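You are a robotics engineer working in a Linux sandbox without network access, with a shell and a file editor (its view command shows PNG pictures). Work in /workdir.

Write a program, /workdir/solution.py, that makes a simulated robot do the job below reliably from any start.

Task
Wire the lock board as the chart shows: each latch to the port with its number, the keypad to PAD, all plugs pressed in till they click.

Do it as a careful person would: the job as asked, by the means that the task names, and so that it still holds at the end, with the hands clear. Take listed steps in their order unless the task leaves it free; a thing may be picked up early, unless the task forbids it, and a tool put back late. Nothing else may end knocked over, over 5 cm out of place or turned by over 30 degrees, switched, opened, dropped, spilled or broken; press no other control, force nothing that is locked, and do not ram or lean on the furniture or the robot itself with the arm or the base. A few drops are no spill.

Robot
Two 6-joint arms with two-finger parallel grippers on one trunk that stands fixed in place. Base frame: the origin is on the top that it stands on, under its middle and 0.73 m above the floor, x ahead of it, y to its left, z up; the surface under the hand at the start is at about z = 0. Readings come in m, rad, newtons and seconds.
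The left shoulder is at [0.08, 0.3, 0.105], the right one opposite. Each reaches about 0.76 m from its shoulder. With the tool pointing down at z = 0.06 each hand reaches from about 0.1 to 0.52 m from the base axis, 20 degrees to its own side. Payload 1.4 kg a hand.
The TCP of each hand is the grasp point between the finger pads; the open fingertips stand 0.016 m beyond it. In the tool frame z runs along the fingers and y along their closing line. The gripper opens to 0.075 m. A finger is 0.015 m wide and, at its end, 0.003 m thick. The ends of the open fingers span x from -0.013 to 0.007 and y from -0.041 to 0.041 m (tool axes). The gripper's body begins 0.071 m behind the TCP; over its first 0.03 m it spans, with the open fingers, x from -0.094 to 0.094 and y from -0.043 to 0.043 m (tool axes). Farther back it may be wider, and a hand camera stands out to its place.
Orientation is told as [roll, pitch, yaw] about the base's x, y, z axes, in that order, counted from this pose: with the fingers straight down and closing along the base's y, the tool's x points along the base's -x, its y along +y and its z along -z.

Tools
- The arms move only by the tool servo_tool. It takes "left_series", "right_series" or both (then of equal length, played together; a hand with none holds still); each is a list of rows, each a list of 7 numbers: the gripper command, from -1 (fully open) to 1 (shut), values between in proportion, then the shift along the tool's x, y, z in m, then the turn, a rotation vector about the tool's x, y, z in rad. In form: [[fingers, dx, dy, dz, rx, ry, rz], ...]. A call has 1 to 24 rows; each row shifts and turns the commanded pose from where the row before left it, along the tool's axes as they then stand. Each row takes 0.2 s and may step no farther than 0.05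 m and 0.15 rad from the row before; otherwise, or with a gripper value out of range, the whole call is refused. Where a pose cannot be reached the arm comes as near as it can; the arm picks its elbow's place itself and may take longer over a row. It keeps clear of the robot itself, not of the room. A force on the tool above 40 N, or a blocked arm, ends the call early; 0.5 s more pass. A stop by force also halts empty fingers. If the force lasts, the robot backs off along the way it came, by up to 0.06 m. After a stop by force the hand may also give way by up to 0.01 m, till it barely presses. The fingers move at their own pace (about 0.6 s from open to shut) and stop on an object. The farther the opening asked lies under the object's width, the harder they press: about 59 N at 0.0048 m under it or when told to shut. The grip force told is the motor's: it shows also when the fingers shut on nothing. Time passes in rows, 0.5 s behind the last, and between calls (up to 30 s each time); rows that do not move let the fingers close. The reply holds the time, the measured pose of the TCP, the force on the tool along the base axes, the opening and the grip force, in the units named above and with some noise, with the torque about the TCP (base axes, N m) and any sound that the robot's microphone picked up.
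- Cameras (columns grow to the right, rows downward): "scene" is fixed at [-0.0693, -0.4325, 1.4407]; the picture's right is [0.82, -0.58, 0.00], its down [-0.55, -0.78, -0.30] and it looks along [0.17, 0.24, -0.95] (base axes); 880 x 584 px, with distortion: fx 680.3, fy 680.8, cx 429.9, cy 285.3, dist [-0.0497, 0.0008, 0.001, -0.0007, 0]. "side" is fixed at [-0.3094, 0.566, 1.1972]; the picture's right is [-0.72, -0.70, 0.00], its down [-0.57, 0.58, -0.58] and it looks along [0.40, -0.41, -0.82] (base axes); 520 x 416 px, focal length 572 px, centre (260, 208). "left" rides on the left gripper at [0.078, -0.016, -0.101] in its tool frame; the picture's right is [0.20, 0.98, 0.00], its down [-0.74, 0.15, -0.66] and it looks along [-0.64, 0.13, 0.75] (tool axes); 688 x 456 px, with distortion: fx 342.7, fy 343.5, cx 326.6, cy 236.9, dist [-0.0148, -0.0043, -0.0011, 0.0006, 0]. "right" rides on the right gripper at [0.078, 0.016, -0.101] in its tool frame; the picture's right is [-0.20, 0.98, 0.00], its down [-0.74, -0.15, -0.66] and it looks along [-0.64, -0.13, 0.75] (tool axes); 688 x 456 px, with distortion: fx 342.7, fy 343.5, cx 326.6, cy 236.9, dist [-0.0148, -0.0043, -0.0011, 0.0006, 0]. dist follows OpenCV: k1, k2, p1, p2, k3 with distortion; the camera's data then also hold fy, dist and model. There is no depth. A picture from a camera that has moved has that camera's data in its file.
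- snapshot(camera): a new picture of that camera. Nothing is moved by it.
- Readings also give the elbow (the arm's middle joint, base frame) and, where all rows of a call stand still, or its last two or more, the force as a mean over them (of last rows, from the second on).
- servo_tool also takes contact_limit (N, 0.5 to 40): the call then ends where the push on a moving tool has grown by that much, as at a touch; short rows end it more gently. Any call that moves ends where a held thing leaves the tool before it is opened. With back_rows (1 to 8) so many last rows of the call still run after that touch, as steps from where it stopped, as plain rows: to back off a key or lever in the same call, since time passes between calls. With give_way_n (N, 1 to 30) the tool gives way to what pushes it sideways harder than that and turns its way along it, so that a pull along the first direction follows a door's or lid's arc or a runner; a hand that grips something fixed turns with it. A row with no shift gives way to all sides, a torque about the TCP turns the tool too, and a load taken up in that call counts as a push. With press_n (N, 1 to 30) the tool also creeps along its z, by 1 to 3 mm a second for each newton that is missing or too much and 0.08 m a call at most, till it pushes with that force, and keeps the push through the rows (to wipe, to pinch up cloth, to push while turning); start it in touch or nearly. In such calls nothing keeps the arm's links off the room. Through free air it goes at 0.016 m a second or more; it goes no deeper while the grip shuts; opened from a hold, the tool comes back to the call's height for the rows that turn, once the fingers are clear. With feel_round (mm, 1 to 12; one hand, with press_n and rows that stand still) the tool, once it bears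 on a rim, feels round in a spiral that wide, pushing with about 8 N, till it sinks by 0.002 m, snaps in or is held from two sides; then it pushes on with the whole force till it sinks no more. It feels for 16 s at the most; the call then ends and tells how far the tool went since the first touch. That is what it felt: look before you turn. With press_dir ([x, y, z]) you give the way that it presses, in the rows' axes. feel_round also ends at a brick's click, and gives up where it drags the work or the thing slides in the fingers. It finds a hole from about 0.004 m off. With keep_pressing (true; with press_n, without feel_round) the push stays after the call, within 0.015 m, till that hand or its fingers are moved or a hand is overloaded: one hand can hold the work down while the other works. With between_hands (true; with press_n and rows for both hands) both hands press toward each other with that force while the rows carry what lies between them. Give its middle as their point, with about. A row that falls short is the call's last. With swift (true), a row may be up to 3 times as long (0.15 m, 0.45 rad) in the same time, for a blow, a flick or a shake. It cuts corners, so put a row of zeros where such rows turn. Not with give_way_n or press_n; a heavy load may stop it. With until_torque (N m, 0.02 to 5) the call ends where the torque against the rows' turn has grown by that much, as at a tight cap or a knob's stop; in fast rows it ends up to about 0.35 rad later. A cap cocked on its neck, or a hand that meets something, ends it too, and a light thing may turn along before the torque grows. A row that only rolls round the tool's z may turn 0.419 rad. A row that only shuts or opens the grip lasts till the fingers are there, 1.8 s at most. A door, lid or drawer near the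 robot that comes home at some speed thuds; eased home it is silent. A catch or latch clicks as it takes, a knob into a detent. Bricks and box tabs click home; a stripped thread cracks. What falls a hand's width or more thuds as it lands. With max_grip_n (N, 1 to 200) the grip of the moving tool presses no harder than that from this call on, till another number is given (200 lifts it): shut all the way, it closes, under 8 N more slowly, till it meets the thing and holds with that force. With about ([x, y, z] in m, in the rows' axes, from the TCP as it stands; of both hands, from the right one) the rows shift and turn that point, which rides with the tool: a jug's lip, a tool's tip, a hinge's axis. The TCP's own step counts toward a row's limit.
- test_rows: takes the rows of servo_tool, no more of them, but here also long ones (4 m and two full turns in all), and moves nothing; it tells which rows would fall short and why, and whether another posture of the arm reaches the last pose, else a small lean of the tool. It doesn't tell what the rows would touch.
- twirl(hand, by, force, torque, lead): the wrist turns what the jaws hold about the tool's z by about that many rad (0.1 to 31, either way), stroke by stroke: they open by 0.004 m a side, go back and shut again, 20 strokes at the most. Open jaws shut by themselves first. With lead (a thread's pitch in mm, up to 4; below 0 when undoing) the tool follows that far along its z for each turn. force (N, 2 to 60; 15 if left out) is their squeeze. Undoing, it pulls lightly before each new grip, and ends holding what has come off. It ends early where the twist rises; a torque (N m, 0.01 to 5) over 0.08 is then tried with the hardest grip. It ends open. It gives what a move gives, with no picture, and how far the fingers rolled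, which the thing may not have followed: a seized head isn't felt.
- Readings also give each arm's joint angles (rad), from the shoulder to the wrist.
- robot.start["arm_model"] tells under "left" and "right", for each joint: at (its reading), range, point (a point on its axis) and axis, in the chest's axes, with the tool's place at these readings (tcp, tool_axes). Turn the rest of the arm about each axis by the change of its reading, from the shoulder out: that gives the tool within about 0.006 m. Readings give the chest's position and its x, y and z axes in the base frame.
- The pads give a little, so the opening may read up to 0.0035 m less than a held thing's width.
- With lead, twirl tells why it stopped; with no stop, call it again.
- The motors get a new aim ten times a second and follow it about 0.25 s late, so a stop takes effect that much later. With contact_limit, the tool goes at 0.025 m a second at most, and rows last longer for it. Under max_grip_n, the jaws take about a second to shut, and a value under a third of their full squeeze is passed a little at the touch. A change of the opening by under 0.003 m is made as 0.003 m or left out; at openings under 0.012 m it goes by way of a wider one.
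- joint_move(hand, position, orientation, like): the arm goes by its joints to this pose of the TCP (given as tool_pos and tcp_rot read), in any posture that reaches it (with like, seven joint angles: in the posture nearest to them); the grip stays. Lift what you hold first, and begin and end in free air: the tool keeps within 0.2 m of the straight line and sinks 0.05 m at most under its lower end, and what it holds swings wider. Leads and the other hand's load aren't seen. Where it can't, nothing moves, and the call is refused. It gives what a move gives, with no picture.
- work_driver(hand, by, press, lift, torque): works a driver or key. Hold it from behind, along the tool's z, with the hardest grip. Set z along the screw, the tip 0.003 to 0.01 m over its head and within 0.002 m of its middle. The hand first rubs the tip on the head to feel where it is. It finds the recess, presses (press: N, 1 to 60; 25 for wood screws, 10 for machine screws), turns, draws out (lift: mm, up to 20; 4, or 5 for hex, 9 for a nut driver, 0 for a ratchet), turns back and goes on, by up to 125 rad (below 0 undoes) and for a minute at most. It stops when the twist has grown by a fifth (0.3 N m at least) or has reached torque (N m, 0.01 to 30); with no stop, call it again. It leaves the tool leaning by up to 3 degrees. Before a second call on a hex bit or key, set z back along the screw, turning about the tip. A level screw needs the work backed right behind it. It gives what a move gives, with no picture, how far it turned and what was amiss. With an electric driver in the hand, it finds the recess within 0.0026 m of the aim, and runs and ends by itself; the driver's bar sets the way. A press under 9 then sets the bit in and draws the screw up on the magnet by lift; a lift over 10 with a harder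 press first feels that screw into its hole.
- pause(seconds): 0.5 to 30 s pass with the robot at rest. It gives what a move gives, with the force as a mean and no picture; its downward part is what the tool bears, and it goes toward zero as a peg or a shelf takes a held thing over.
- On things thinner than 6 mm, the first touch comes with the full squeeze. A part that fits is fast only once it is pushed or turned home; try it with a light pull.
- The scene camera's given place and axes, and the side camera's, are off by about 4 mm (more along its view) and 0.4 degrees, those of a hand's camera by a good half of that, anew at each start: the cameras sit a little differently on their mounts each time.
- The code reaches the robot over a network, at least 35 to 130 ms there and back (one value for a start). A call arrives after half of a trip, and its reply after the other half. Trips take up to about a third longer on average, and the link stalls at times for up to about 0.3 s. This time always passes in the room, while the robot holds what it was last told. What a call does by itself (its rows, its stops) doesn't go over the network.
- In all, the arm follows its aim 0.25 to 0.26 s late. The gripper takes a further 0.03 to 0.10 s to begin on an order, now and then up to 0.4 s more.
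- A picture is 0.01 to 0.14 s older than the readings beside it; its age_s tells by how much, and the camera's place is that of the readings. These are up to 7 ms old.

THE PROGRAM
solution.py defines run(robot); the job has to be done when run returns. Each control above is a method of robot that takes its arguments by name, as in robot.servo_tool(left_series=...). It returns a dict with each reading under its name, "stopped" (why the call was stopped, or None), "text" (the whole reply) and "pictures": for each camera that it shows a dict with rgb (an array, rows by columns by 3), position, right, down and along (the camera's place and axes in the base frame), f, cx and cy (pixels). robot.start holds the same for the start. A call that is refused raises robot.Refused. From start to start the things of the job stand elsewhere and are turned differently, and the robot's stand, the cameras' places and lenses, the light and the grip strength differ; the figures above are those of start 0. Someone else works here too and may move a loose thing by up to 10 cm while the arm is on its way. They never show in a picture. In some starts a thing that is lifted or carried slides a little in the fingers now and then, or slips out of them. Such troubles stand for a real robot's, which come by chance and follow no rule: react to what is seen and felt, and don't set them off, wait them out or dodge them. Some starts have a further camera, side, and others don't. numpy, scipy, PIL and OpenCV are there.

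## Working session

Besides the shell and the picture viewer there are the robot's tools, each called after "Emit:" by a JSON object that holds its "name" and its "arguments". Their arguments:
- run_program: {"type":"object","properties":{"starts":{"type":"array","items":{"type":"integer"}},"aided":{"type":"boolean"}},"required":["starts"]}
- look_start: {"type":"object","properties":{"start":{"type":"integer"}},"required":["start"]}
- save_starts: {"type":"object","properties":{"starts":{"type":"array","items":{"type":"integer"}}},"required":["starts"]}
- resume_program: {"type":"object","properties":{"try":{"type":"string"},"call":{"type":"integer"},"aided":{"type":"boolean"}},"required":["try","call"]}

Start 0 reads:
time_s: 0.0
left_tool_pos: [0.3981, 0.2945, 0.1261]
left_tcp_rot: [-0.014, 0.005, 0.004]
left_ft_force: [-0.2, 0.5, 0.3]
left_wrist_torque: [-0.04, 0.0, -0.01]
left_grip_width: 0.0752
left_grasp_force: 0.1
left_joint angles: [0.009, 0.44, 0.0, 1.283, 1.424, 1.557, 0.01]
left_elbow: [0.192, 0.299, 0.3439]
right_tool_pos: [0.3962, -0.2948, 0.1283]
right_tcp_rot: [0.007, 0.023, 0.0]
right_ft_force: [-0.1, -0.3, 0.4]
right_wrist_torque: [0.01, 0.0, 0.0]
right_grip_width: 0.0752
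right_grasp_force: 0.0
right_joint angles: [0.01, 0.45, 0.0, 1.262, 1.452, 1.562, 0.01]
right_elbow: [0.1951, -0.299, 0.3427]
chest position: [-0.0001, -0.0, 0.1049]
chest axes: [[1.0, 0.0, 0.0], [0.0, 1.0, 0.0], [0.0, 0.0, 1.0]]
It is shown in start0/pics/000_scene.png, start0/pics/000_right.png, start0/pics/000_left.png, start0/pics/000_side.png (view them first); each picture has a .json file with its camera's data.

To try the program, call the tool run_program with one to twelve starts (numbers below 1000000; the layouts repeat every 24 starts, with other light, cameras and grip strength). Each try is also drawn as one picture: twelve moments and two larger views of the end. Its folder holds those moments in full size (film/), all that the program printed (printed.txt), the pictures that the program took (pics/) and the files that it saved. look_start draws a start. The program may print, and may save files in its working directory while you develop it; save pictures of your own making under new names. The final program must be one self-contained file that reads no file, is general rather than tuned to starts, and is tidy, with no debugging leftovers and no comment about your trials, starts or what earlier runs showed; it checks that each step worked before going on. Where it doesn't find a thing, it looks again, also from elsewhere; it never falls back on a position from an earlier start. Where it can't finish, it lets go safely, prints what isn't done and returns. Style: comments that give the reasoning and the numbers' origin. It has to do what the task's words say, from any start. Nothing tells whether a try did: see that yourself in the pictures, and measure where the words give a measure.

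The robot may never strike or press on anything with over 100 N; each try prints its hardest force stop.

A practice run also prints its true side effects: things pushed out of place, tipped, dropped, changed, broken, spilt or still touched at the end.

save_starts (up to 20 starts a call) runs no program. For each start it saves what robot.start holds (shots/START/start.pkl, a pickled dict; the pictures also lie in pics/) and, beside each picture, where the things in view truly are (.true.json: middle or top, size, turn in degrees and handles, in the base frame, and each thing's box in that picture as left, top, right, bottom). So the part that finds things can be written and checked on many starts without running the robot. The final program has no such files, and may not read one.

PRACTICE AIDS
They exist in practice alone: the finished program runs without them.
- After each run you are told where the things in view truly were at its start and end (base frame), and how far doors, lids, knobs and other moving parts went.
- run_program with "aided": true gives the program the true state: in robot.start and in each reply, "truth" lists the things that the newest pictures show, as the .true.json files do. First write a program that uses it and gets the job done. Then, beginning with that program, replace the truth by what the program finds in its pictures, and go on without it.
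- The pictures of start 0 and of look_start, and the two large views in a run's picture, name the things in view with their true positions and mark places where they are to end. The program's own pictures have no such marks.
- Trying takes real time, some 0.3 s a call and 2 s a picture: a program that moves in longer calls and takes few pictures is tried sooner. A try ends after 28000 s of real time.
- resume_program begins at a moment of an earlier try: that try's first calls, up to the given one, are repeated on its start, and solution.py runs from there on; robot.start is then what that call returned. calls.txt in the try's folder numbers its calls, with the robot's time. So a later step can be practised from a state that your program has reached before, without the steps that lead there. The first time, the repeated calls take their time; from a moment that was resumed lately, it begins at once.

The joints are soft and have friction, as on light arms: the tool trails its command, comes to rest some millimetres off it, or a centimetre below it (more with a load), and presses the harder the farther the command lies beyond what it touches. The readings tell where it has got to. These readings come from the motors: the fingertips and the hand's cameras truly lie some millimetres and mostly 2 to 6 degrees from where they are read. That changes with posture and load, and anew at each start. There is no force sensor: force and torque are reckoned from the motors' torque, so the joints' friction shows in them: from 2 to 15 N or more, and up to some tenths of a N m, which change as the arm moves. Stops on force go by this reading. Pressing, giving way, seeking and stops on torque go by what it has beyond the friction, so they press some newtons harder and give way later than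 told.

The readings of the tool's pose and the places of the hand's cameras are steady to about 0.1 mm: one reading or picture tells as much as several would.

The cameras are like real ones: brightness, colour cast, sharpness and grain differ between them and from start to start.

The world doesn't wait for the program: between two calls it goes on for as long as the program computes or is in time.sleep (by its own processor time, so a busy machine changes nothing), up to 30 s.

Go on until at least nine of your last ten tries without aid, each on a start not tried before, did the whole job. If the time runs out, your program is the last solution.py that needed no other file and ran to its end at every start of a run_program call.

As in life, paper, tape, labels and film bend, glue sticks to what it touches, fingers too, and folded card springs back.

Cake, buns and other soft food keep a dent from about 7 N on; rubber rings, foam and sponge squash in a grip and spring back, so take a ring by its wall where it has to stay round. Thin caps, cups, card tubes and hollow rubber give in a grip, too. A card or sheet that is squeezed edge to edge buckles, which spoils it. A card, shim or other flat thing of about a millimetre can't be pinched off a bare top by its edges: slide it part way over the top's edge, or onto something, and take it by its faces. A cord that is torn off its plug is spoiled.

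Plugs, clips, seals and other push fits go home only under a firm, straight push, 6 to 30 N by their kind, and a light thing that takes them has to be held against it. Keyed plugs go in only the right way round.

```bash
cd /workdir; ls -laR . | head -50; cat start0/pics/*.json; nproc; free -g; python3 -V; python3 -c "import cv2, scipy, numpy; print(cv2.__version__, scipy.__version__, numpy.__version__)"
```

```text
.:
total 16
drwxr-xr-x  4 agent agent 4096 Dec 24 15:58 .
drwxr-xr-x 22 root  root  4096 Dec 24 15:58 ..
drwxr-xr-x  2 agent agent 4096 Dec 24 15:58 pics
drwxr-xr-x  3 agent agent 4096 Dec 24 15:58 start0

./pics:
total 8
drwxr-xr-x 2 agent agent 4096 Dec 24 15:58 .
drwxr-xr-x 4 agent agent 4096 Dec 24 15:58 ..

./start0:
total 12
drwxr-xr-x 3 agent agent 4096 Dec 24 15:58 .
drwxr-xr-x 4 agent agent 4096 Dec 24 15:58 ..
drwxr-xr-x 2 agent agent 4096 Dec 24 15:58 pics

./start0/pics:
total 1840
drwxr-xr-x 2 agent agent   4096 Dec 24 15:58 .
drwxr-xr-x 3 agent agent   4096 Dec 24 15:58 ..
-rw-r--r-- 1 agent agent    278 Jan  1  1970 000_left.json
-rw-r--r-- 1 agent agent 350754 Jan  1  1970 000_left.png
-rw-r--r-- 1 agent agent    279 Jan  1  1970 000_right.json
-rw-r--r-- 1 agent agent 396345 Jan  1  1970 000_right.png
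-rw-r--r-- 1 agent agent    278 Jan  1  1970 000_scene.json
-rw-r--r-- 1 agent agent 698089 Jan  1  1970 000_scene.png
-rw-r--r-- 1 agent agent    199 Jan  1  1970 000_side.json
-rw-r--r-- 1 agent agent 409093 Jan  1  1970 000_side.png
{"position": [0.3203, 0.2792, 0.2282], "right": [-0.2056, 0.9785, -0.0133], "down": [0.741, 0.1645, 0.6511], "along": [0.6393, 0.1241, -0.7589], "f": 342.7, "cx": 326.6, "cy": 236.9, "fy": 343.5, "dist": [-0.0148, -0.0043, -0.0011, 0.0006, 0], "model": "radial", "age_s": 0.052}{"position": [0.3206, -0.2788, 0.231], "right": [0.2036, 0.9791, 0.0024], "down": [0.7531, -0.1582, 0.6386], "along": [0.6256, -0.1282, -0.7695], "f": 342.7, "cx": 326.6, "cy": 236.9, "fy": 343.5, "dist": [-0.0148, -0.0043, -0.0011, 0.0006, 0], "model": "radial", "age_s": 0.032}{"position": [-0.0693, -0.4325, 1.4407], "right": [0.8162, -0.5777, 0.0], "down": [-0.5515, -0.7791, -0.2981], "along": [0.1722, 0.2433, -0.9545], "f": 680.3, "cx": 429.9, "cy": 285.3, "fy": 680.8, "dist": [-0.0497, 0.0008, 0.001, -0.0007, 0], "model": "radial", "age_s": 0.023}{"position": [-0.3094, 0.566, 1.1972], "right": [-0.7156, -0.6985, 0.0], "down": [-0.5696, 0.5836, -0.5788], "along": [0.4043, -0.4142, -0.8155], "f": 571.5, "cx": 260.0, "cy": 208.0, "age_s": 0.027}2
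               total        used        free      shared  buff/cache   available
Mem:               3           0           3           0           0           3
Swap:              0           0           0
Python 3.13.15
4.12.0 1.16.1 2.3.5
```

View /workdir/start0/pics/000_scene.png

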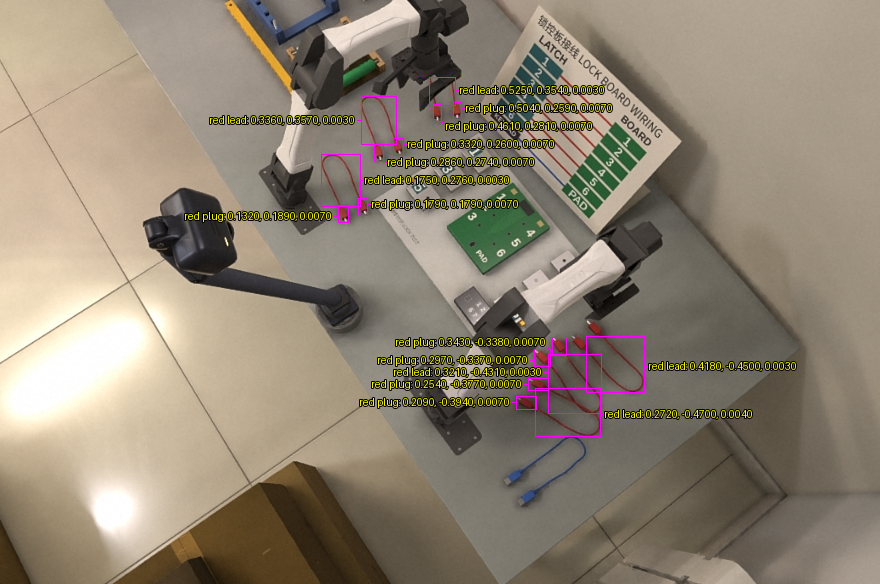

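View /workdir/start0/pics/000_right.png

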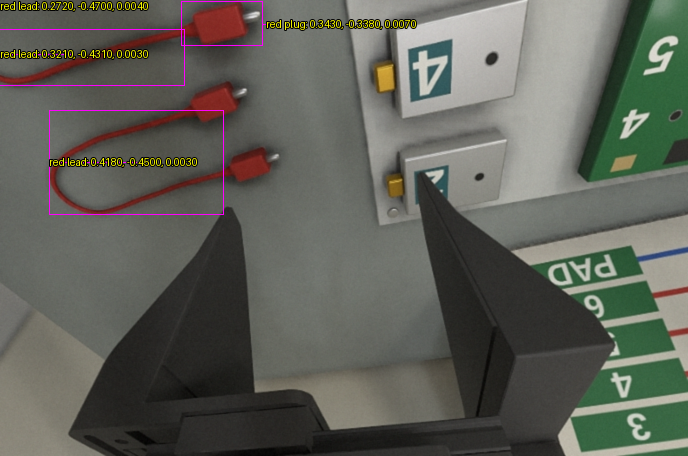

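View /workdir/start0/pics/000_left.png

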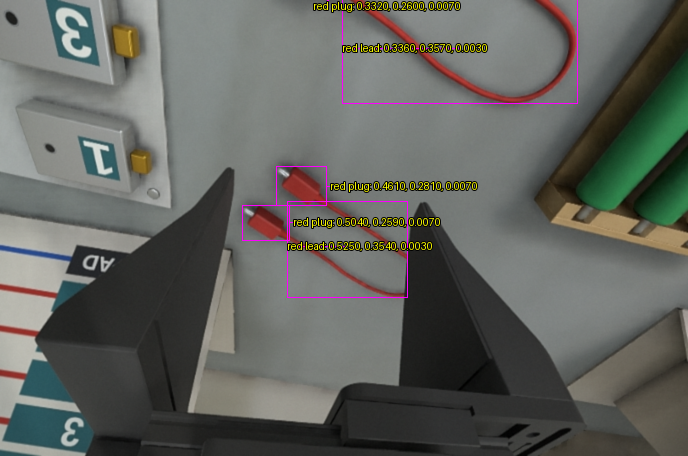

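View /workdir/start0/pics/000_side.png

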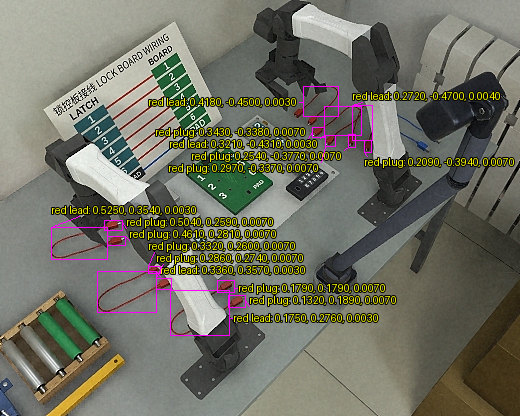

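Emit:
{"name": "save_starts", "arguments": {"starts": [0,1,2,3,4,5,6,7,8,9,10,11]}}

```text
shots/0: start.pkl, pics/000_scene.true.json, pics/000_right.true.json, pics/000_left.true.json, pics/000_side.true.json
shots/1: start.pkl, pics/000_scene.true.json, pics/000_right.true.json, pics/000_left.true.json, pics/000_side.true.json
shots/2: start.pkl, pics/000_scene.true.json, pics/000_right.true.json, pics/000_left.true.json, pics/000_side.true.json
shots/3: start.pkl, pics/000_scene.true.json, pics/000_right.true.json, pics/000_left.true.json, pics/000_side.true.json
shots/4: start.pkl, pics/000_scene.true.json, pics/000_right.true.json, pics/000_left.true.json, pics/000_side.true.json
shots/5: start.pkl, pics/000_scene.true.json, pics/000_right.true.json, pics/000_left.true.json, pics/000_side.true.json
shots/6: start.pkl, pics/000_scene.true.json, pics/000_right.true.json, pics/000_left.true.json, pics/000_side.true.json
shots/7: start.pkl, pics/000_scene.true.json, pics/000_right.true.json, pics/000_left.true.json, pics/000_side.true.json
shots/8: start.pkl, pics/000_scene.true.json, pics/000_right.true.json, pics/000_left.true.json, pics/000_side.true.json
shots/9: start.pkl, pics/000_scene.true.json, pics/000_right.true.json, pics/000_left.true.json, pics/000_side.true.json
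shots/10: start.pkl, pics/000_scene.true.json, pics/000_right.true.json, pics/000_left.true.json, pics/000_side.true.json
shots/11: start.pkl, pics/000_scene.true.json, pics/000_right.true.json, pics/000_left.true.json, pics/000_side.true.json
```

Emit:
{"name": "look_start", "arguments": {"start": 1}}

```text
time_s: 0.0
left_tool_pos: [0.3949, 0.2951, 0.1179]
left_tcp_rot: [-0.01, 0.021, 0.003]
left_ft_force: [0.4, -0.6, -0.2]
left_wrist_torque: [-0.02, -0.03, 0.01]
left_grip_width: 0.075
left_grasp_force: 0.0
left_joint angles: [0.009, 0.438, 0.0, 1.321, 1.403, 1.56, 0.012]
left_elbow: [0.192, 0.299, 0.3442]
right_tool_pos: [0.397, -0.2947, 0.1227]
right_tcp_rot: [0.01, 0.024, -0.012]
right_ft_force: [0.9, 0.3, 0.2]
right_wrist_torque: [-0.01, 0.02, -0.01]
right_grip_width: 0.075
right_grasp_force: 0.1
right_joint angles: [0.009, 0.452, 0.0, 1.281, 1.433, 1.56, 0.019]
right_elbow: [0.1949, -0.2991, 0.342]
chest position: [-0.0001, -0.0001, 0.1049]
chest axes: [[1.0, 0.0, 0.0], [0.0, 1.0, 0.0], [0.0, 0.0, 1.0]]
pictures: runs/002_start1/pics/000_scene.png, runs/002_start1/pics/000_right.png, runs/002_start1/pics/000_left.png, runs/002_start1/pics/000_side.png
```

```bash
cd /workdir; ls -R shots/0 runs; cat shots/0/pics/000_scene.true.json; echo; python3 -c "
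import pickle
d=pickle.load(open('shots/0/start.pkl','rb'))
for k,v in d.items():
    if k=='pictures':
        for c,p in v.items(): print(c,{a:(b if a!='rgb' else b.shape) for a,b in p.items()})
    else: print(k,repr(v))
"
```

```text
runs:
002_start1

runs/002_start1:
pics

runs/002_start1/pics:
000_left.json
000_left.png
000_right.json
000_right.png
000_scene.json
000_scene.png
000_side.json
000_side.png

shots/0:
pics
start.pkl

shots/0/pics:
000_left.json
000_left.png
000_left.true.json
000_right.json
000_right.png
000_right.true.json
000_scene.json
000_scene.png
000_scene.true.json
000_side.json
000_side.png
000_side.true.json
{"time_s": 0.0, "things": [{"name": "red lead", "centre": [0.175, 0.276, 0.003], "corners": [[0.183, 0.2, 0.007], [0.201, 0.328, 0.002], [0.17, 0.335, 0.002], [0.136, 0.21, 0.007]], "top_z": 0.007, "box": [321, 154, 360, 206]}, {"name": "red plug", "centre": [0.132, 0.189, 0.007], "size": [0.015, 0.014, 0.045], "yaw": -13.0, "tilt": 90, "foot_top_z": [0.0, 0.014], "box": [338, 205, 348, 222]}, {"name": "red plug", "centre": [0.179, 0.179, 0.007], "size": [0.015, 0.014, 0.045], "yaw": -13.0, "tilt": 90, "foot_top_z": [0.0, 0.014], "box": [358, 198, 367, 215]}, {"name": "red lead", "centre": [0.272, -0.47, 0.004], "corners": [[0.281, -0.527, 0.002], [0.313, -0.512, 0.004], [0.264, -0.396, 0.007], [0.218, -0.413, 0.007]], "top_z": 0.007, "box": [535, 388, 600, 436]}, {"name": "red plug", "centre": [0.254, -0.377, 0.007], "size": [0.015, 0.014, 0.045], "yaw": -152.0, "tilt": 90, "foot_top_z": [0.0, 0.014], "box": [528, 378, 548, 390]}, {"name": "red plug", "centre": [0.209, -0.394, 0.007], "size": [0.015, 0.014, 0.045], "yaw": -154.0, "tilt": 90, "foot_top_z": [0.0, 0.014], "box": [516, 396, 536, 409]}, {"name": "red lead", "centre": [0.336, 0.357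, 0.003], "corners": [[0.338, 0.28, 0.007], [0.365, 0.407, 0.002], [0.335, 0.417, 0.002], [0.292, 0.294, 0.007]], "top_z": 0.007, "box": [361, 96, 396, 144]}, {"name": "red plug", "centre": [0.286, 0.274, 0.007], "size": [0.015, 0.014, 0.045], "yaw": -17.0, "tilt": 90, "foot_top_z": [0.0, 0.014], "box": [374, 144, 383, 161]}, {"name": "red plug", "centre": [0.332, 0.26, 0.007], "size": [0.015, 0.014, 0.045], "yaw": -17.0, "tilt": 90, "foot_top_z": [0.0, 0.014], "box": [393, 138, 403, 155]}, {"name": "red lead", "centre": [0.321, -0.431, 0.003], "corners": [[0.306, -0.488, 0.002], [0.337, -0.489, 0.002], [0.342, -0.359, 0.007], [0.3, -0.358, 0.007]], "top_z": 0.007, "box": [548, 354, 601, 413]}, {"name": "red plug", "centre": [0.343, -0.338, 0.007], "size": [0.015, 0.014, 0.045], "yaw": 178.0, "tilt": 90, "foot_top_z": [0.0, 0.014], "box": [552, 337, 566, 355]}, {"name": "red plug", "centre": [0.297, -0.337, 0.007], "size": [0.015, 0.014, 0.045], "yaw": -172.0, "tilt": 90, "foot_top_z": [0.0, 0.014], "box": [534, 349, 550, 366]}, {"name": "red lead", "centre": [0.525, 0.354, 0.003], "corners": [[0.514, 0.278, 0.007], [0.563, 0.398, 0.002], [0.535, 0.413, 0.002], [0.471, 0.3, 0.007]], "top_z": 0.007, "box": [429, 77, 455, 105]}, {"name": "red plug", "centre": [0.461, 0.281, 0.007], "size": [0.015, 0.014, 0.045], "yaw": -27.0, "tilt": 90, "foot_top_z": [0.0, 0.014], "box": [433, 104, 441, 121]}, {"name": "red plug", "centre": [0.504, 0.259, 0.007], "size": [0.015, 0.014, 0.045], "yaw": -27.0, "tilt": 90, "foot_top_z": [0.0, 0.014], "box": [453, 102, 461, 119]}, {"name": "red lead", "centre": [0.418, -0.45, 0.003], "corners": [[0.411, -0.507, 0.002], [0.442, -0.504, 0.002], [0.433, -0.375, 0.007], [0.385, -0.38, 0.007]], "top_z": 0.007, "box": [586, 336, 644, 392]}]}
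stopped None
text 'time_s: 0.0\nleft_tool_pos: [0.3981, 0.2945, 0.1261]\nleft_tcp_rot: [-0.014, 0.005, 0.004]\nleft_ft_force: [-0.2, 0.5, 0.3]\nleft_wrist_torque: [-0.04, 0.0, -0.01]\nleft_grip_width: 0.0752\nleft_grasp_force: 0.1\nleft_joint angles: [0.009, 0.44, 0.0, 1.283, 1.424, 1.557, 0.01]\nleft_elbow: [0.192, 0.299, 0.3439]\nright_tool_pos: [0.3962, -0.2948, 0.1283]\nright_tcp_rot: [0.007, 0.023, 0.0]\nright_ft_force: [-0.1, -0.3, 0.4]\nright_wrist_torque: [0.01, 0.0, 0.0]\nright_grip_width: 0.0752\nright_grasp_force: 0.0\nright_joint angles: [0.01, 0.45, 0.0, 1.262, 1.452, 1.562, 0.01]\nright_elbow: [0.1951, -0.299, 0.3427]\nchest position: [-0.0001, -0.0, 0.1049]\nchest axes: [[1.0, 0.0, 0.0], [0.0, 1.0, 0.0], [0.0, 0.0, 1.0]]'
time_s 0.0
left_tool_pos [0.3981, 0.2945, 0.1261]
left_tcp_rot [-0.014, 0.005, 0.004]
left_ft_force [-0.2, 0.5, 0.3]
left_wrist_torque [-0.04, 0.0, -0.01]
left_grip_width 0.0752
left_grasp_force 0.1
left_joint angles [0.009, 0.44, 0.0, 1.283, 1.424, 1.557, 0.01]
left_elbow [0.192, 0.299, 0.3439]
right_tool_pos [0.3962, -0.2948, 0.1283]
right_tcp_rot [0.007, 0.023, 0.0]
right_ft_force [-0.1, -0.3, 0.4]
right_wrist_torque [0.01, 0.0, 0.0]
right_grip_width 0.0752
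right_grasp_force 0.0
right_joint angles [0.01, 0.45, 0.0, 1.262, 1.452, 1.562, 0.01]
right_elbow [0.1951, -0.299, 0.3427]
chest position [-0.0001, -0.0, 0.1049]
chest axes [[1.0, 0.0, 0.0], [0.0, 1.0, 0.0], [0.0, 0.0, 1.0]]
scene {'position': array([-0.0693, -0.4325,  1.4407]), 'right': array([ 0.8162, -0.5777,  0.    ]), 'down': array([-0.5515, -0.7791, -0.2981]), 'along': array([ 0.1722,  0.2433, -0.9545]), 'f': 680.3, 'cx': 429.9, 'cy': 285.3, 'fy': 680.8, 'dist': array([-0.0497,  0.0008,  0.001 , -0.0007,  0.    ]), 'model': 'radial', 'age_s': 0.023, 'rgb': (584, 880, 3)}
right {'position': array([ 0.3206, -0.2788,  0.231 ]), 'right': array([0.2036, 0.9791, 0.0024]), 'down': array([ 0.7531, -0.1582,  0.6386]), 'along': array([ 0.6256, -0.1282, -0.7695]), 'f': 342.7, 'cx': 326.6, 'cy': 236.9, 'fy': 343.5, 'dist': array([-0.0148, -0.0043, -0.0011,  0.0006,  0.    ]), 'model': 'radial', 'age_s': 0.032, 'rgb': (456, 688, 3)}
left {'position': array([0.3203, 0.2792, 0.2282]), 'right': array([-0.2056,  0.9785, -0.0133]), 'down': array([0.741 , 0.1645, 0.6511]), 'along': array([ 0.6393,  0.1241, -0.7589]), 'f': 342.7, 'cx': 326.6, 'cy': 236.9, 'fy': 343.5, 'dist': array([-0.0148, -0.0043, -0.0011,  0.0006,  0.    ]), 'model': 'radial', 'age_s': 0.052, 'rgb': (456, 688, 3)}
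side {'position': array([-0.3094,  0.566 ,  1.1972]), 'right': array([-0.7156, -0.6985,  0.    ]), 'down': array([-0.5696,  0.5836, -0.5788]), 'along': array([ 0.4043, -0.4142, -0.8155]), 'f': 571.5, 'cx': 260.0, 'cy': 208.0, 'age_s': 0.027, 'rgb': (416, 520, 3)}
arm_model {'left': {'at': [0.00785, 0.43965, 0.0, 1.28334, 1.42401, 1.55701, 0.01117], 'range': [[-2.58309, 3.01942], [-1.53589, 2.05949], [0.0, 0.0], [0.03491, 3.05433], [-1.53589, 1.53589], [0.03491, 3.10669], [-2.05949, 2.05949]], 'point': [[0.06, 0.3, -0.0409], [0.08, 0.2998, 0.0], [0.08, 0.2998, 0.0], [0.1924, 0.2989, 0.2389], [0.4436, 0.297, 0.2611], [0.4827, 0.2967, 0.1869], [0.443, 0.2965, 0.1518]], 'axis': [[0.0, 0.0, -1.0], [0.0079, 1.0, 0.0], [0.0, 0.0, 0.0], [0.0079, 1.0, 0.0], [0.0079, 1.0, 0.0], [1.0, -0.0079, -0.0053], [0.0054, 0.0138, 0.9999]], 'slides': [False, False, False, False, False, False, False], 'tcp': [0.3983, 0.2946, 0.021], 'tool_axes': [[-1.0, -0.0032, 0.0055], [-0.0033, 0.9999, -0.0138], [-0.0054, -0.0138, -0.9999]]}, 'right': {'at': [0.00995, 0.45029, 0.0, 1.2617, 1.45299, 1.56277, 0.01047], 'range': [[-2.58309, 3.01942], [-1.53589, 2.05949], [0.0, 0.0], [0.03491, 3.05433], [-1.53589, 1.53589], [0.03491, 3.10669], [-2.05949, 2.05949]], 'point': [[0.06, -0.3, -0.0409], [0.08, -0.2998, 0.0], [0.08, -0.2998, 0.0], [0.1949, -0.2986, 0.2377], [0.4459, -0.2961, 0.2626], [0.4837, -0.2958, 0.1877], [0.4433, -0.2959, 0.1534]], 'axis': [[0.0, 0.0, 1.0], [-0.01, 1.0, 0.0], [0.0, 0.0, 0.0], [-0.01, 1.0, 0.0], [-0.01, 1.0, 0.0], [-0.9997, -0.01, 0.0234], [-0.0235, 0.0079, -0.9997]], 'slides': [False, False, False, False, False, False, False], 'tcp': [0.3963, -0.2948, 0.0234], 'tool_axes': [[-0.9997, 0.0005, 0.0235], [0.0007, 1.0, 0.0078], [-0.0235, 0.0079, -0.9997]]}}
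```

View /workdir/runs/002_start1/pics/000_scene.png

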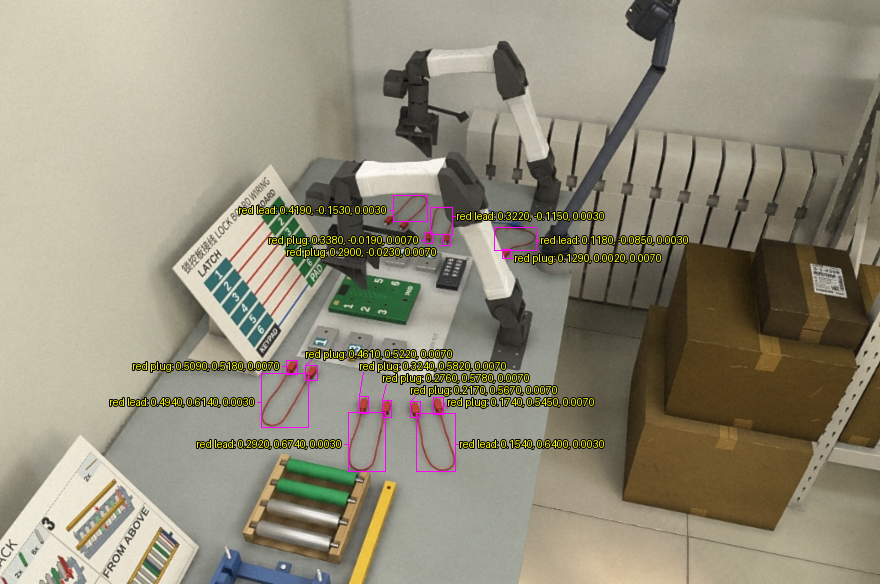

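```bash
cd /workdir; mkdir -p dev; cat > dev/mont.py <<'E'
import pickle,sys,cv2,numpy as np
def load(s): return pickle.load(open(f'/workdir/shots/{s}/start.pkl','rb'))
if __name__=='__main__':
    for g in range(3):
        ims=[]
        for s in range(g*4,g*4+4):
            d=load(s); p=d['pictures']['scene']
            im=np.zeros((584,880,3),np.uint8); r=p['rgb']; im[:r.shape[0],:r.shape[1]]=r[:584,:880]
            cv2.putText(im,str(s),(10,30),0,1,(255,0,0),2)
            ims.append(im)
            print(s,list(d['pictures']),r.shape,p['position'],p['f'],d['left_tool_pos'],d['right_tool_pos'],d['pictures']['left']['f'],d['pictures']['left']['rgb'].shape, d['chest position'])
        m=np.vstack([np.hstack(ims[:2]),np.hstack(ims[2:])])
        cv2.imwrite(f'dev/m{g}.png',m[:,:,::-1])
E
python3 dev/mont.py
```

```text
0 ['scene', 'right', 'left', 'side'] (584, 880, 3) [-0.0693 -0.4325  1.4407] 680.3 [0.3981, 0.2945, 0.1261] [0.3962, -0.2948, 0.1283] 342.7 (456, 688, 3) [-0.0001, -0.0, 0.1049]
1 ['scene', 'right', 'left', 'side'] (584, 880, 3) [-0.0613  1.5588  1.2   ] 756.7 [0.3949, 0.2951, 0.1179] [0.397, -0.2947, 0.1227] 342.7 (456, 688, 3) [-0.0001, -0.0001, 0.1049]
2 ['scene', 'right', 'left', 'side'] (584, 880, 3) [0.593  0.9544 0.709 ] 563.8 [0.1889, 0.6307, 0.1127] [0.3987, -0.2941, 0.1212] 342.7 (456, 688, 3) [-0.0001, -0.0001, 0.1051]
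3 ['scene', 'right', 'left', 'side'] (584, 880, 3) [-0.009   0.9581  0.8006] 601.2 [0.399, 0.2949, 0.1187] [0.3993, -0.2944, 0.1211] 342.7 (456, 688, 3) [-0.0002, 0.0001, 0.1049]
4 ['scene', 'right', 'left', 'side'] (584, 880, 3) [0.2928 0.9656 0.7576] 552.1 [0.1594, 0.5425, 0.1249] [0.3971, -0.2951, 0.129] 342.7 (456, 688, 3) [0.0002, 0.0001, 0.105]
5 ['scene', 'right', 'left', 'side'] (584, 880, 3) [-0.4903  1.3756  1.2285] 756.7 [0.3999, 0.2944, 0.1135] [0.398, -0.2951, 0.1209] 342.7 (456, 688, 3) [0.0001, -0.0001, 0.105]
6 ['scene', 'right', 'left', 'side'] (584, 880, 3) [ 0.1274 -0.4589  0.9141] 530.3 [0.1903, 0.6311, 0.1138] [0.3986, -0.2943, 0.1211] 342.7 (456, 688, 3) [-0.0, 0.0001, 0.1051]
7 ['scene', 'right', 'left', 'side'] (584, 880, 3) [0.1812 0.8757 0.9112] 557.6 [0.19, 0.63, 0.1126] [0.3982, -0.2951, 0.1211] 342.7 (456, 688, 3) [0.0, 0.0, 0.1049]
8 ['scene', 'right', 'left', 'side'] (584, 880, 3) [0.5834 0.9205 0.7198] 558.1 [0.1907, 0.6308, 0.1119] [0.3978, -0.2947, 0.1212] 342.7 (456, 688, 3) [0.0, 0.0001, 0.1051]
9 ['scene', 'right', 'left', 'side'] (584, 880, 3) [-0.0957  1.0083  1.2123] 756.7 [0.1913, 0.6308, 0.1064] [0.3986, -0.2942, 0.1197] 342.7 (456, 688, 3) [-0.0001, -0.0, 0.1051]
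10 ['scene', 'right', 'left', 'side'] (584, 880, 3) [-0.3533  0.7205  1.0232] 756.7 [0.3946, 0.2948, 0.1197] [0.3979, -0.2946, 0.1205] 342.7 (456, 688, 3) [-0.0001, -0.0001, 0.1049]
11 ['scene', 'right', 'left', 'side'] (584, 880, 3) [0.6554 0.5506 0.7153] 548.0 [0.3985, 0.2938, 0.1269] [0.399, -0.295, 0.1211] 342.7 (456, 688, 3) [-0.0, -0.0001, 0.1051]
```

View /workdir/dev/m0.png

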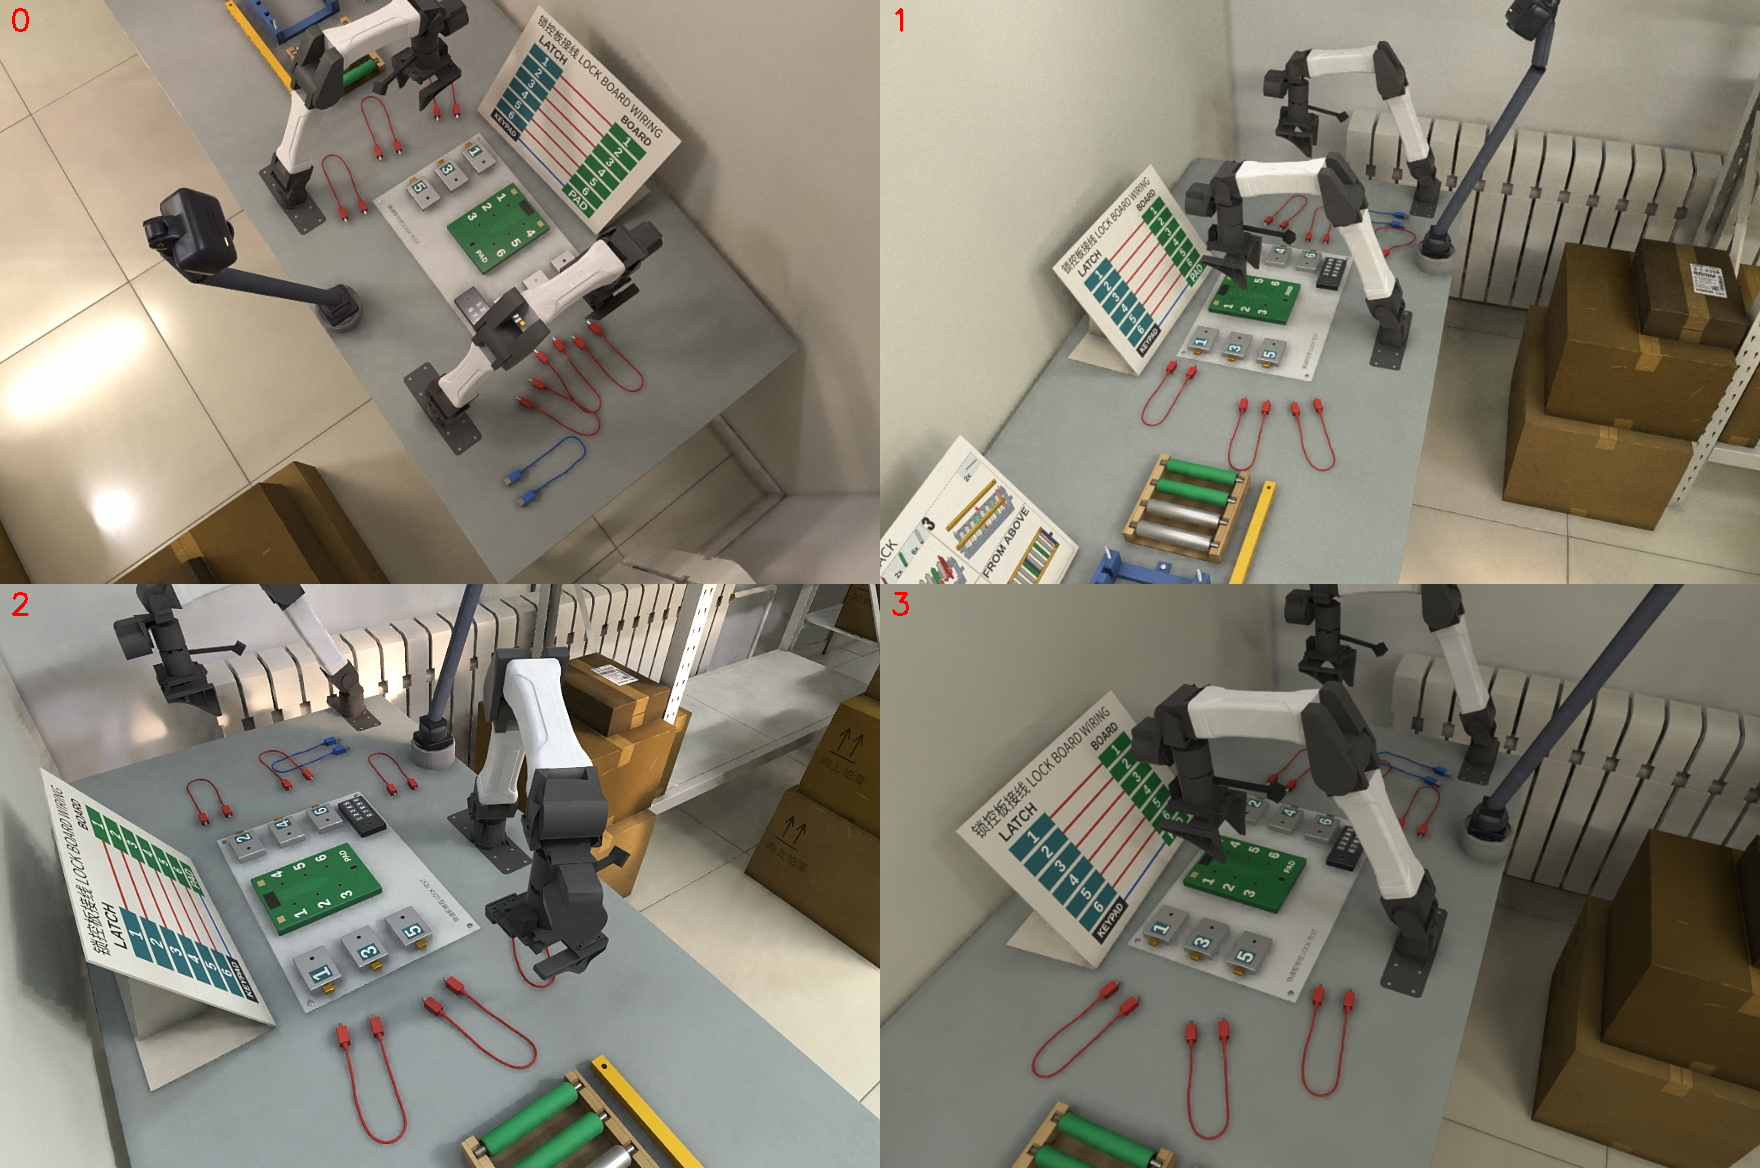

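View /workdir/dev/m1.png

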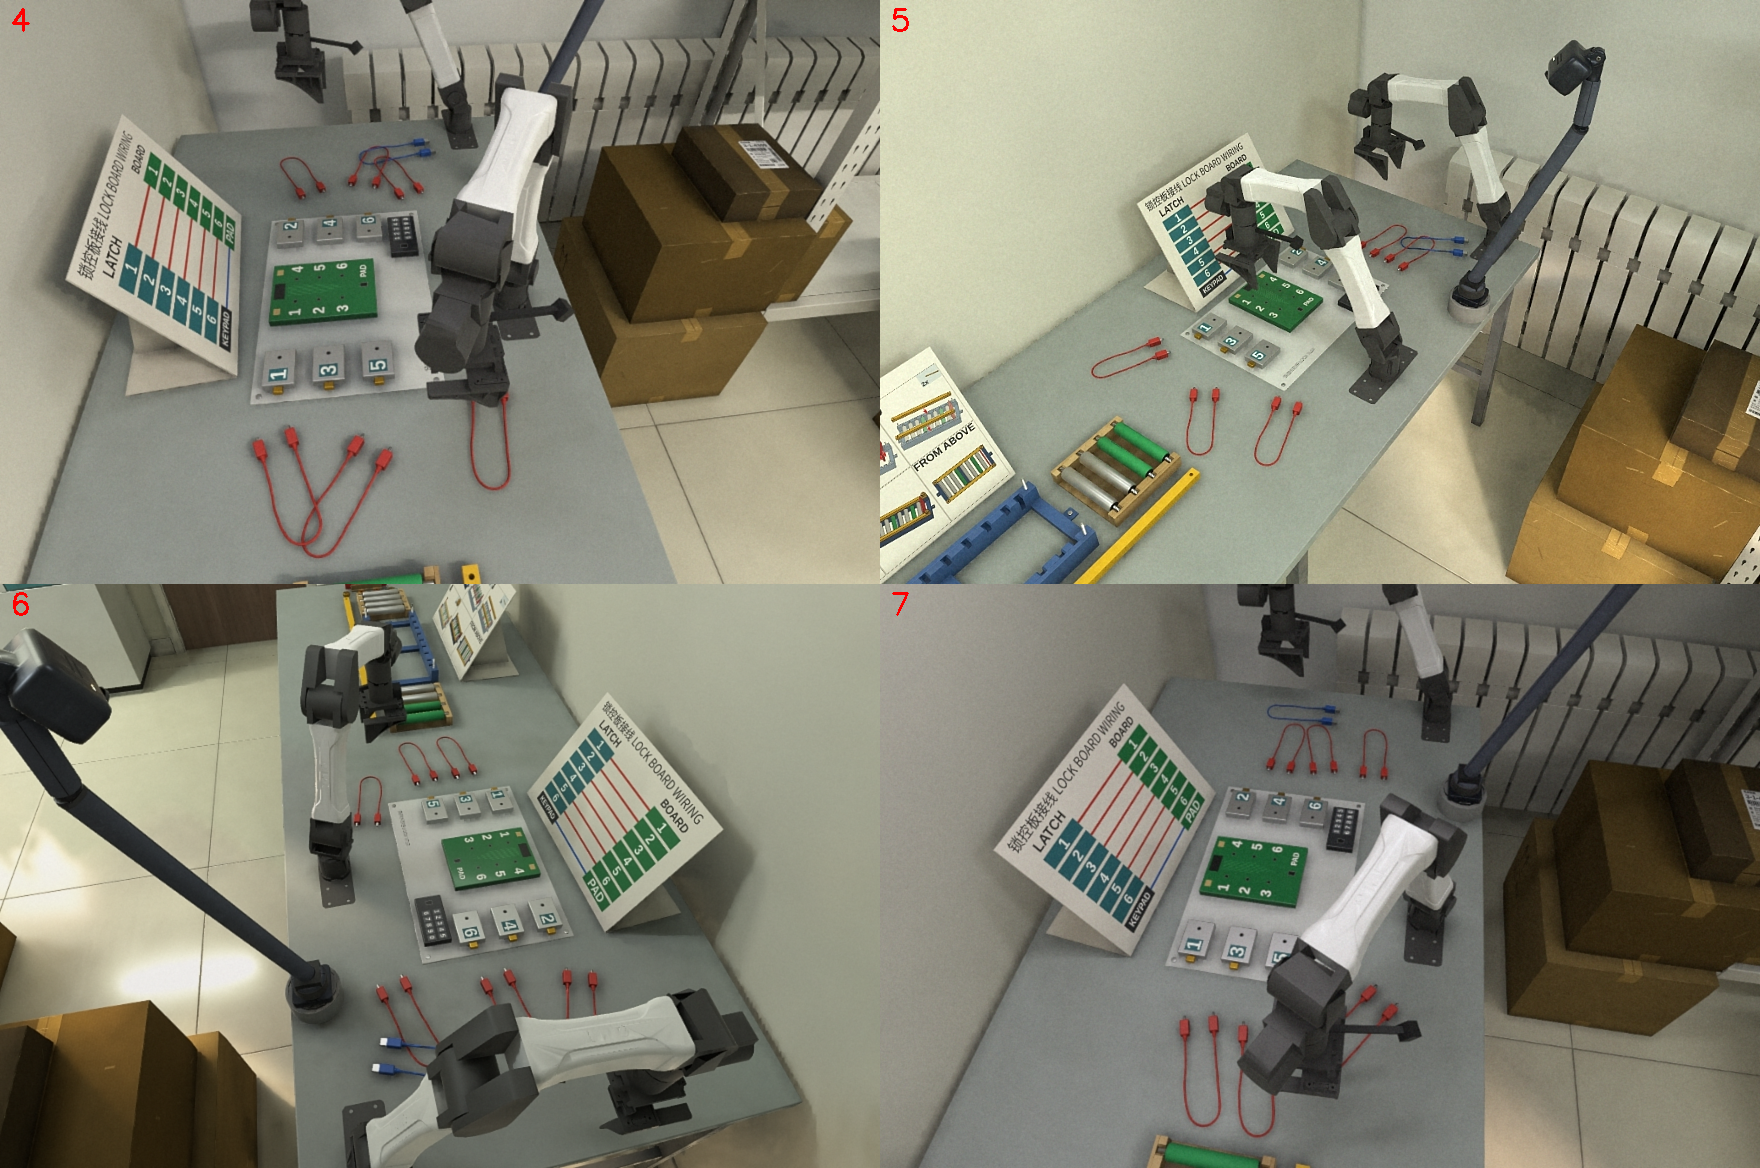

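View /workdir/dev/m2.png

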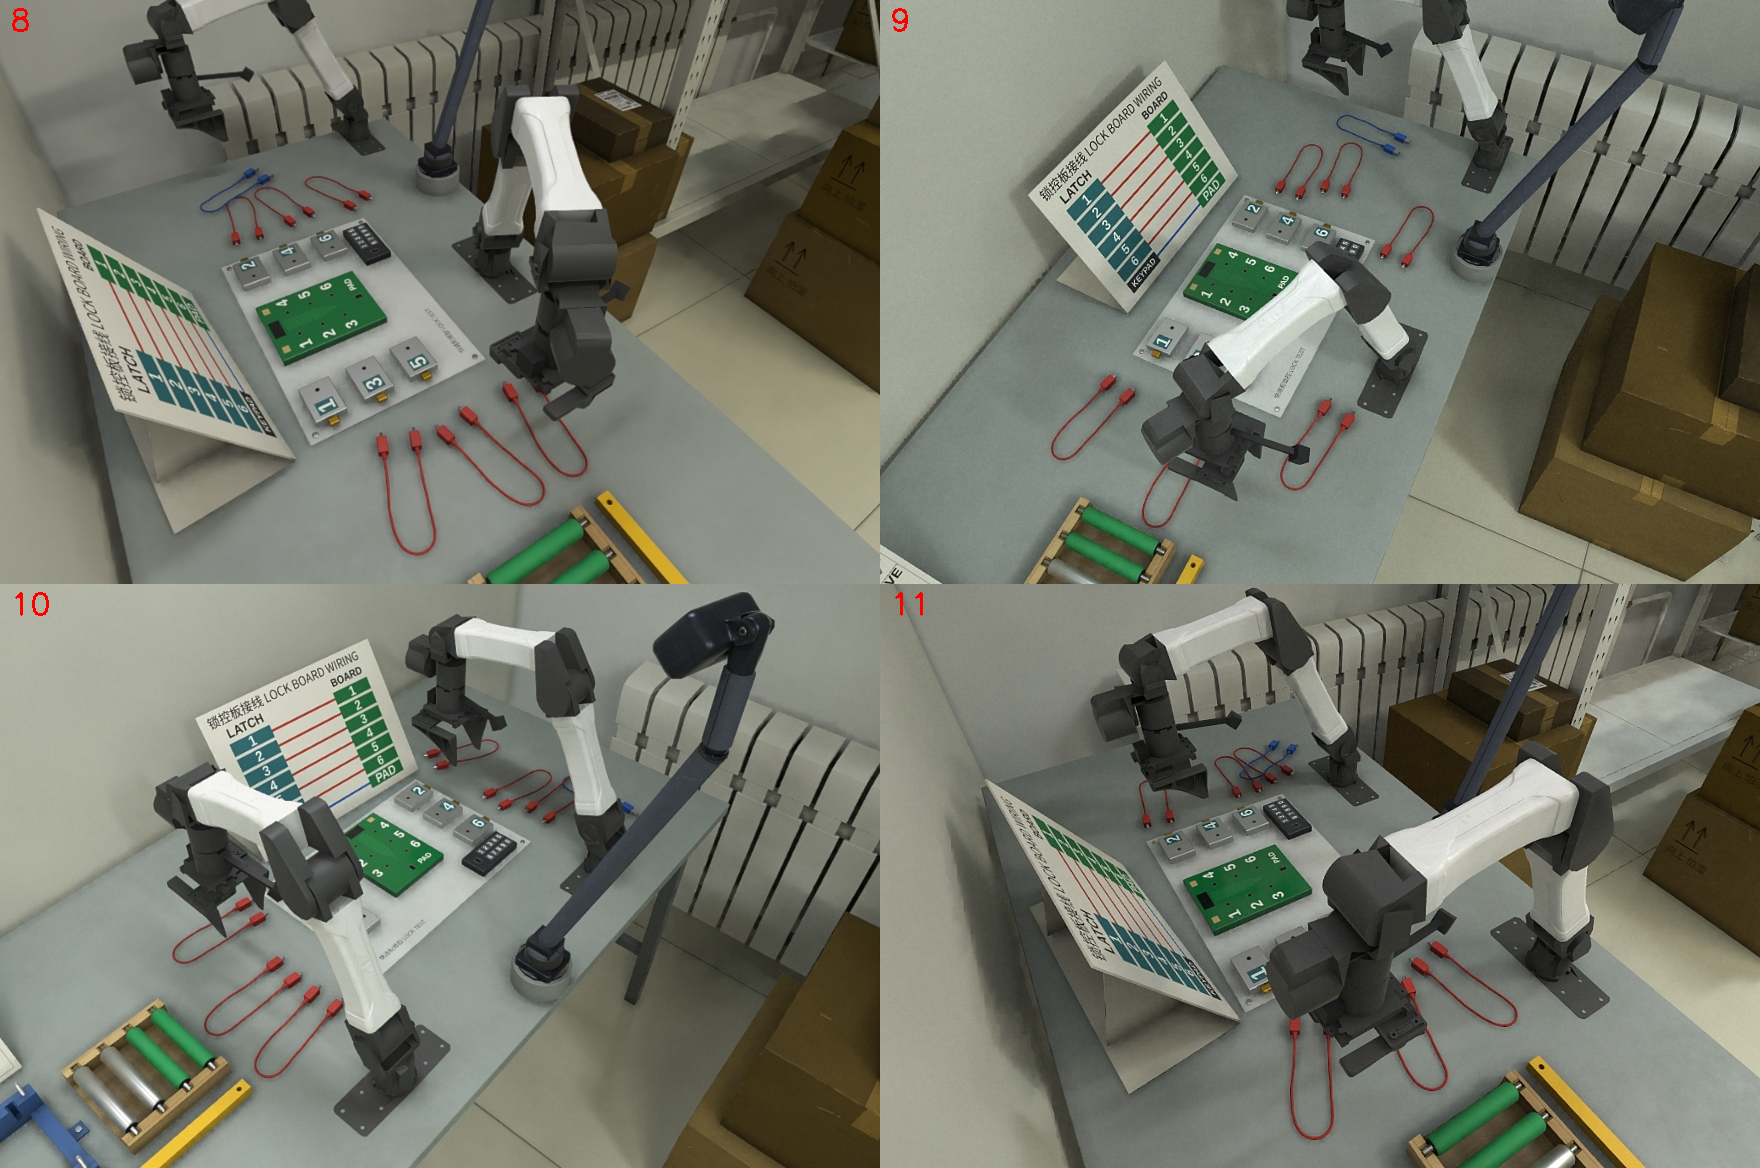

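Emit:
{"name": "save_starts", "arguments": {"starts": [12,13,14,15,16,17,18,19,20,21,22,23]}}

```text
shots/12: start.pkl, pics/000_scene.true.json, pics/000_right.true.json, pics/000_left.true.json, pics/000_side.true.json
shots/13: start.pkl, pics/000_scene.true.json, pics/000_right.true.json, pics/000_left.true.json, pics/000_side.true.json
shots/14: start.pkl, pics/000_scene.true.json, pics/000_right.true.json, pics/000_left.true.json, pics/000_side.true.json
shots/15: start.pkl, pics/000_scene.true.json, pics/000_right.true.json, pics/000_left.true.json, pics/000_side.true.json
shots/16: start.pkl, pics/000_scene.true.json, pics/000_right.true.json, pics/000_left.true.json, pics/000_side.true.json
shots/17: start.pkl, pics/000_scene.true.json, pics/000_right.true.json, pics/000_left.true.json, pics/000_side.true.json
shots/18: start.pkl, pics/000_scene.true.json, pics/000_right.true.json, pics/000_left.true.json, pics/000_side.true.json
shots/19: start.pkl, pics/000_scene.true.json, pics/000_right.true.json, pics/000_left.true.json, pics/000_side.true.json
shots/20: start.pkl, pics/000_scene.true.json, pics/000_right.true.json, pics/000_left.true.json, pics/000_side.true.json
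shots/21: start.pkl, pics/000_scene.true.json, pics/000_right.true.json, pics/000_left.true.json, pics/000_side.true.json
shots/22: start.pkl, pics/000_scene.true.json, pics/000_right.true.json, pics/000_left.true.json, pics/000_side.true.json
shots/23: start.pkl, pics/000_scene.true.json, pics/000_right.true.json, pics/000_left.true.json, pics/000_side.true.json
```

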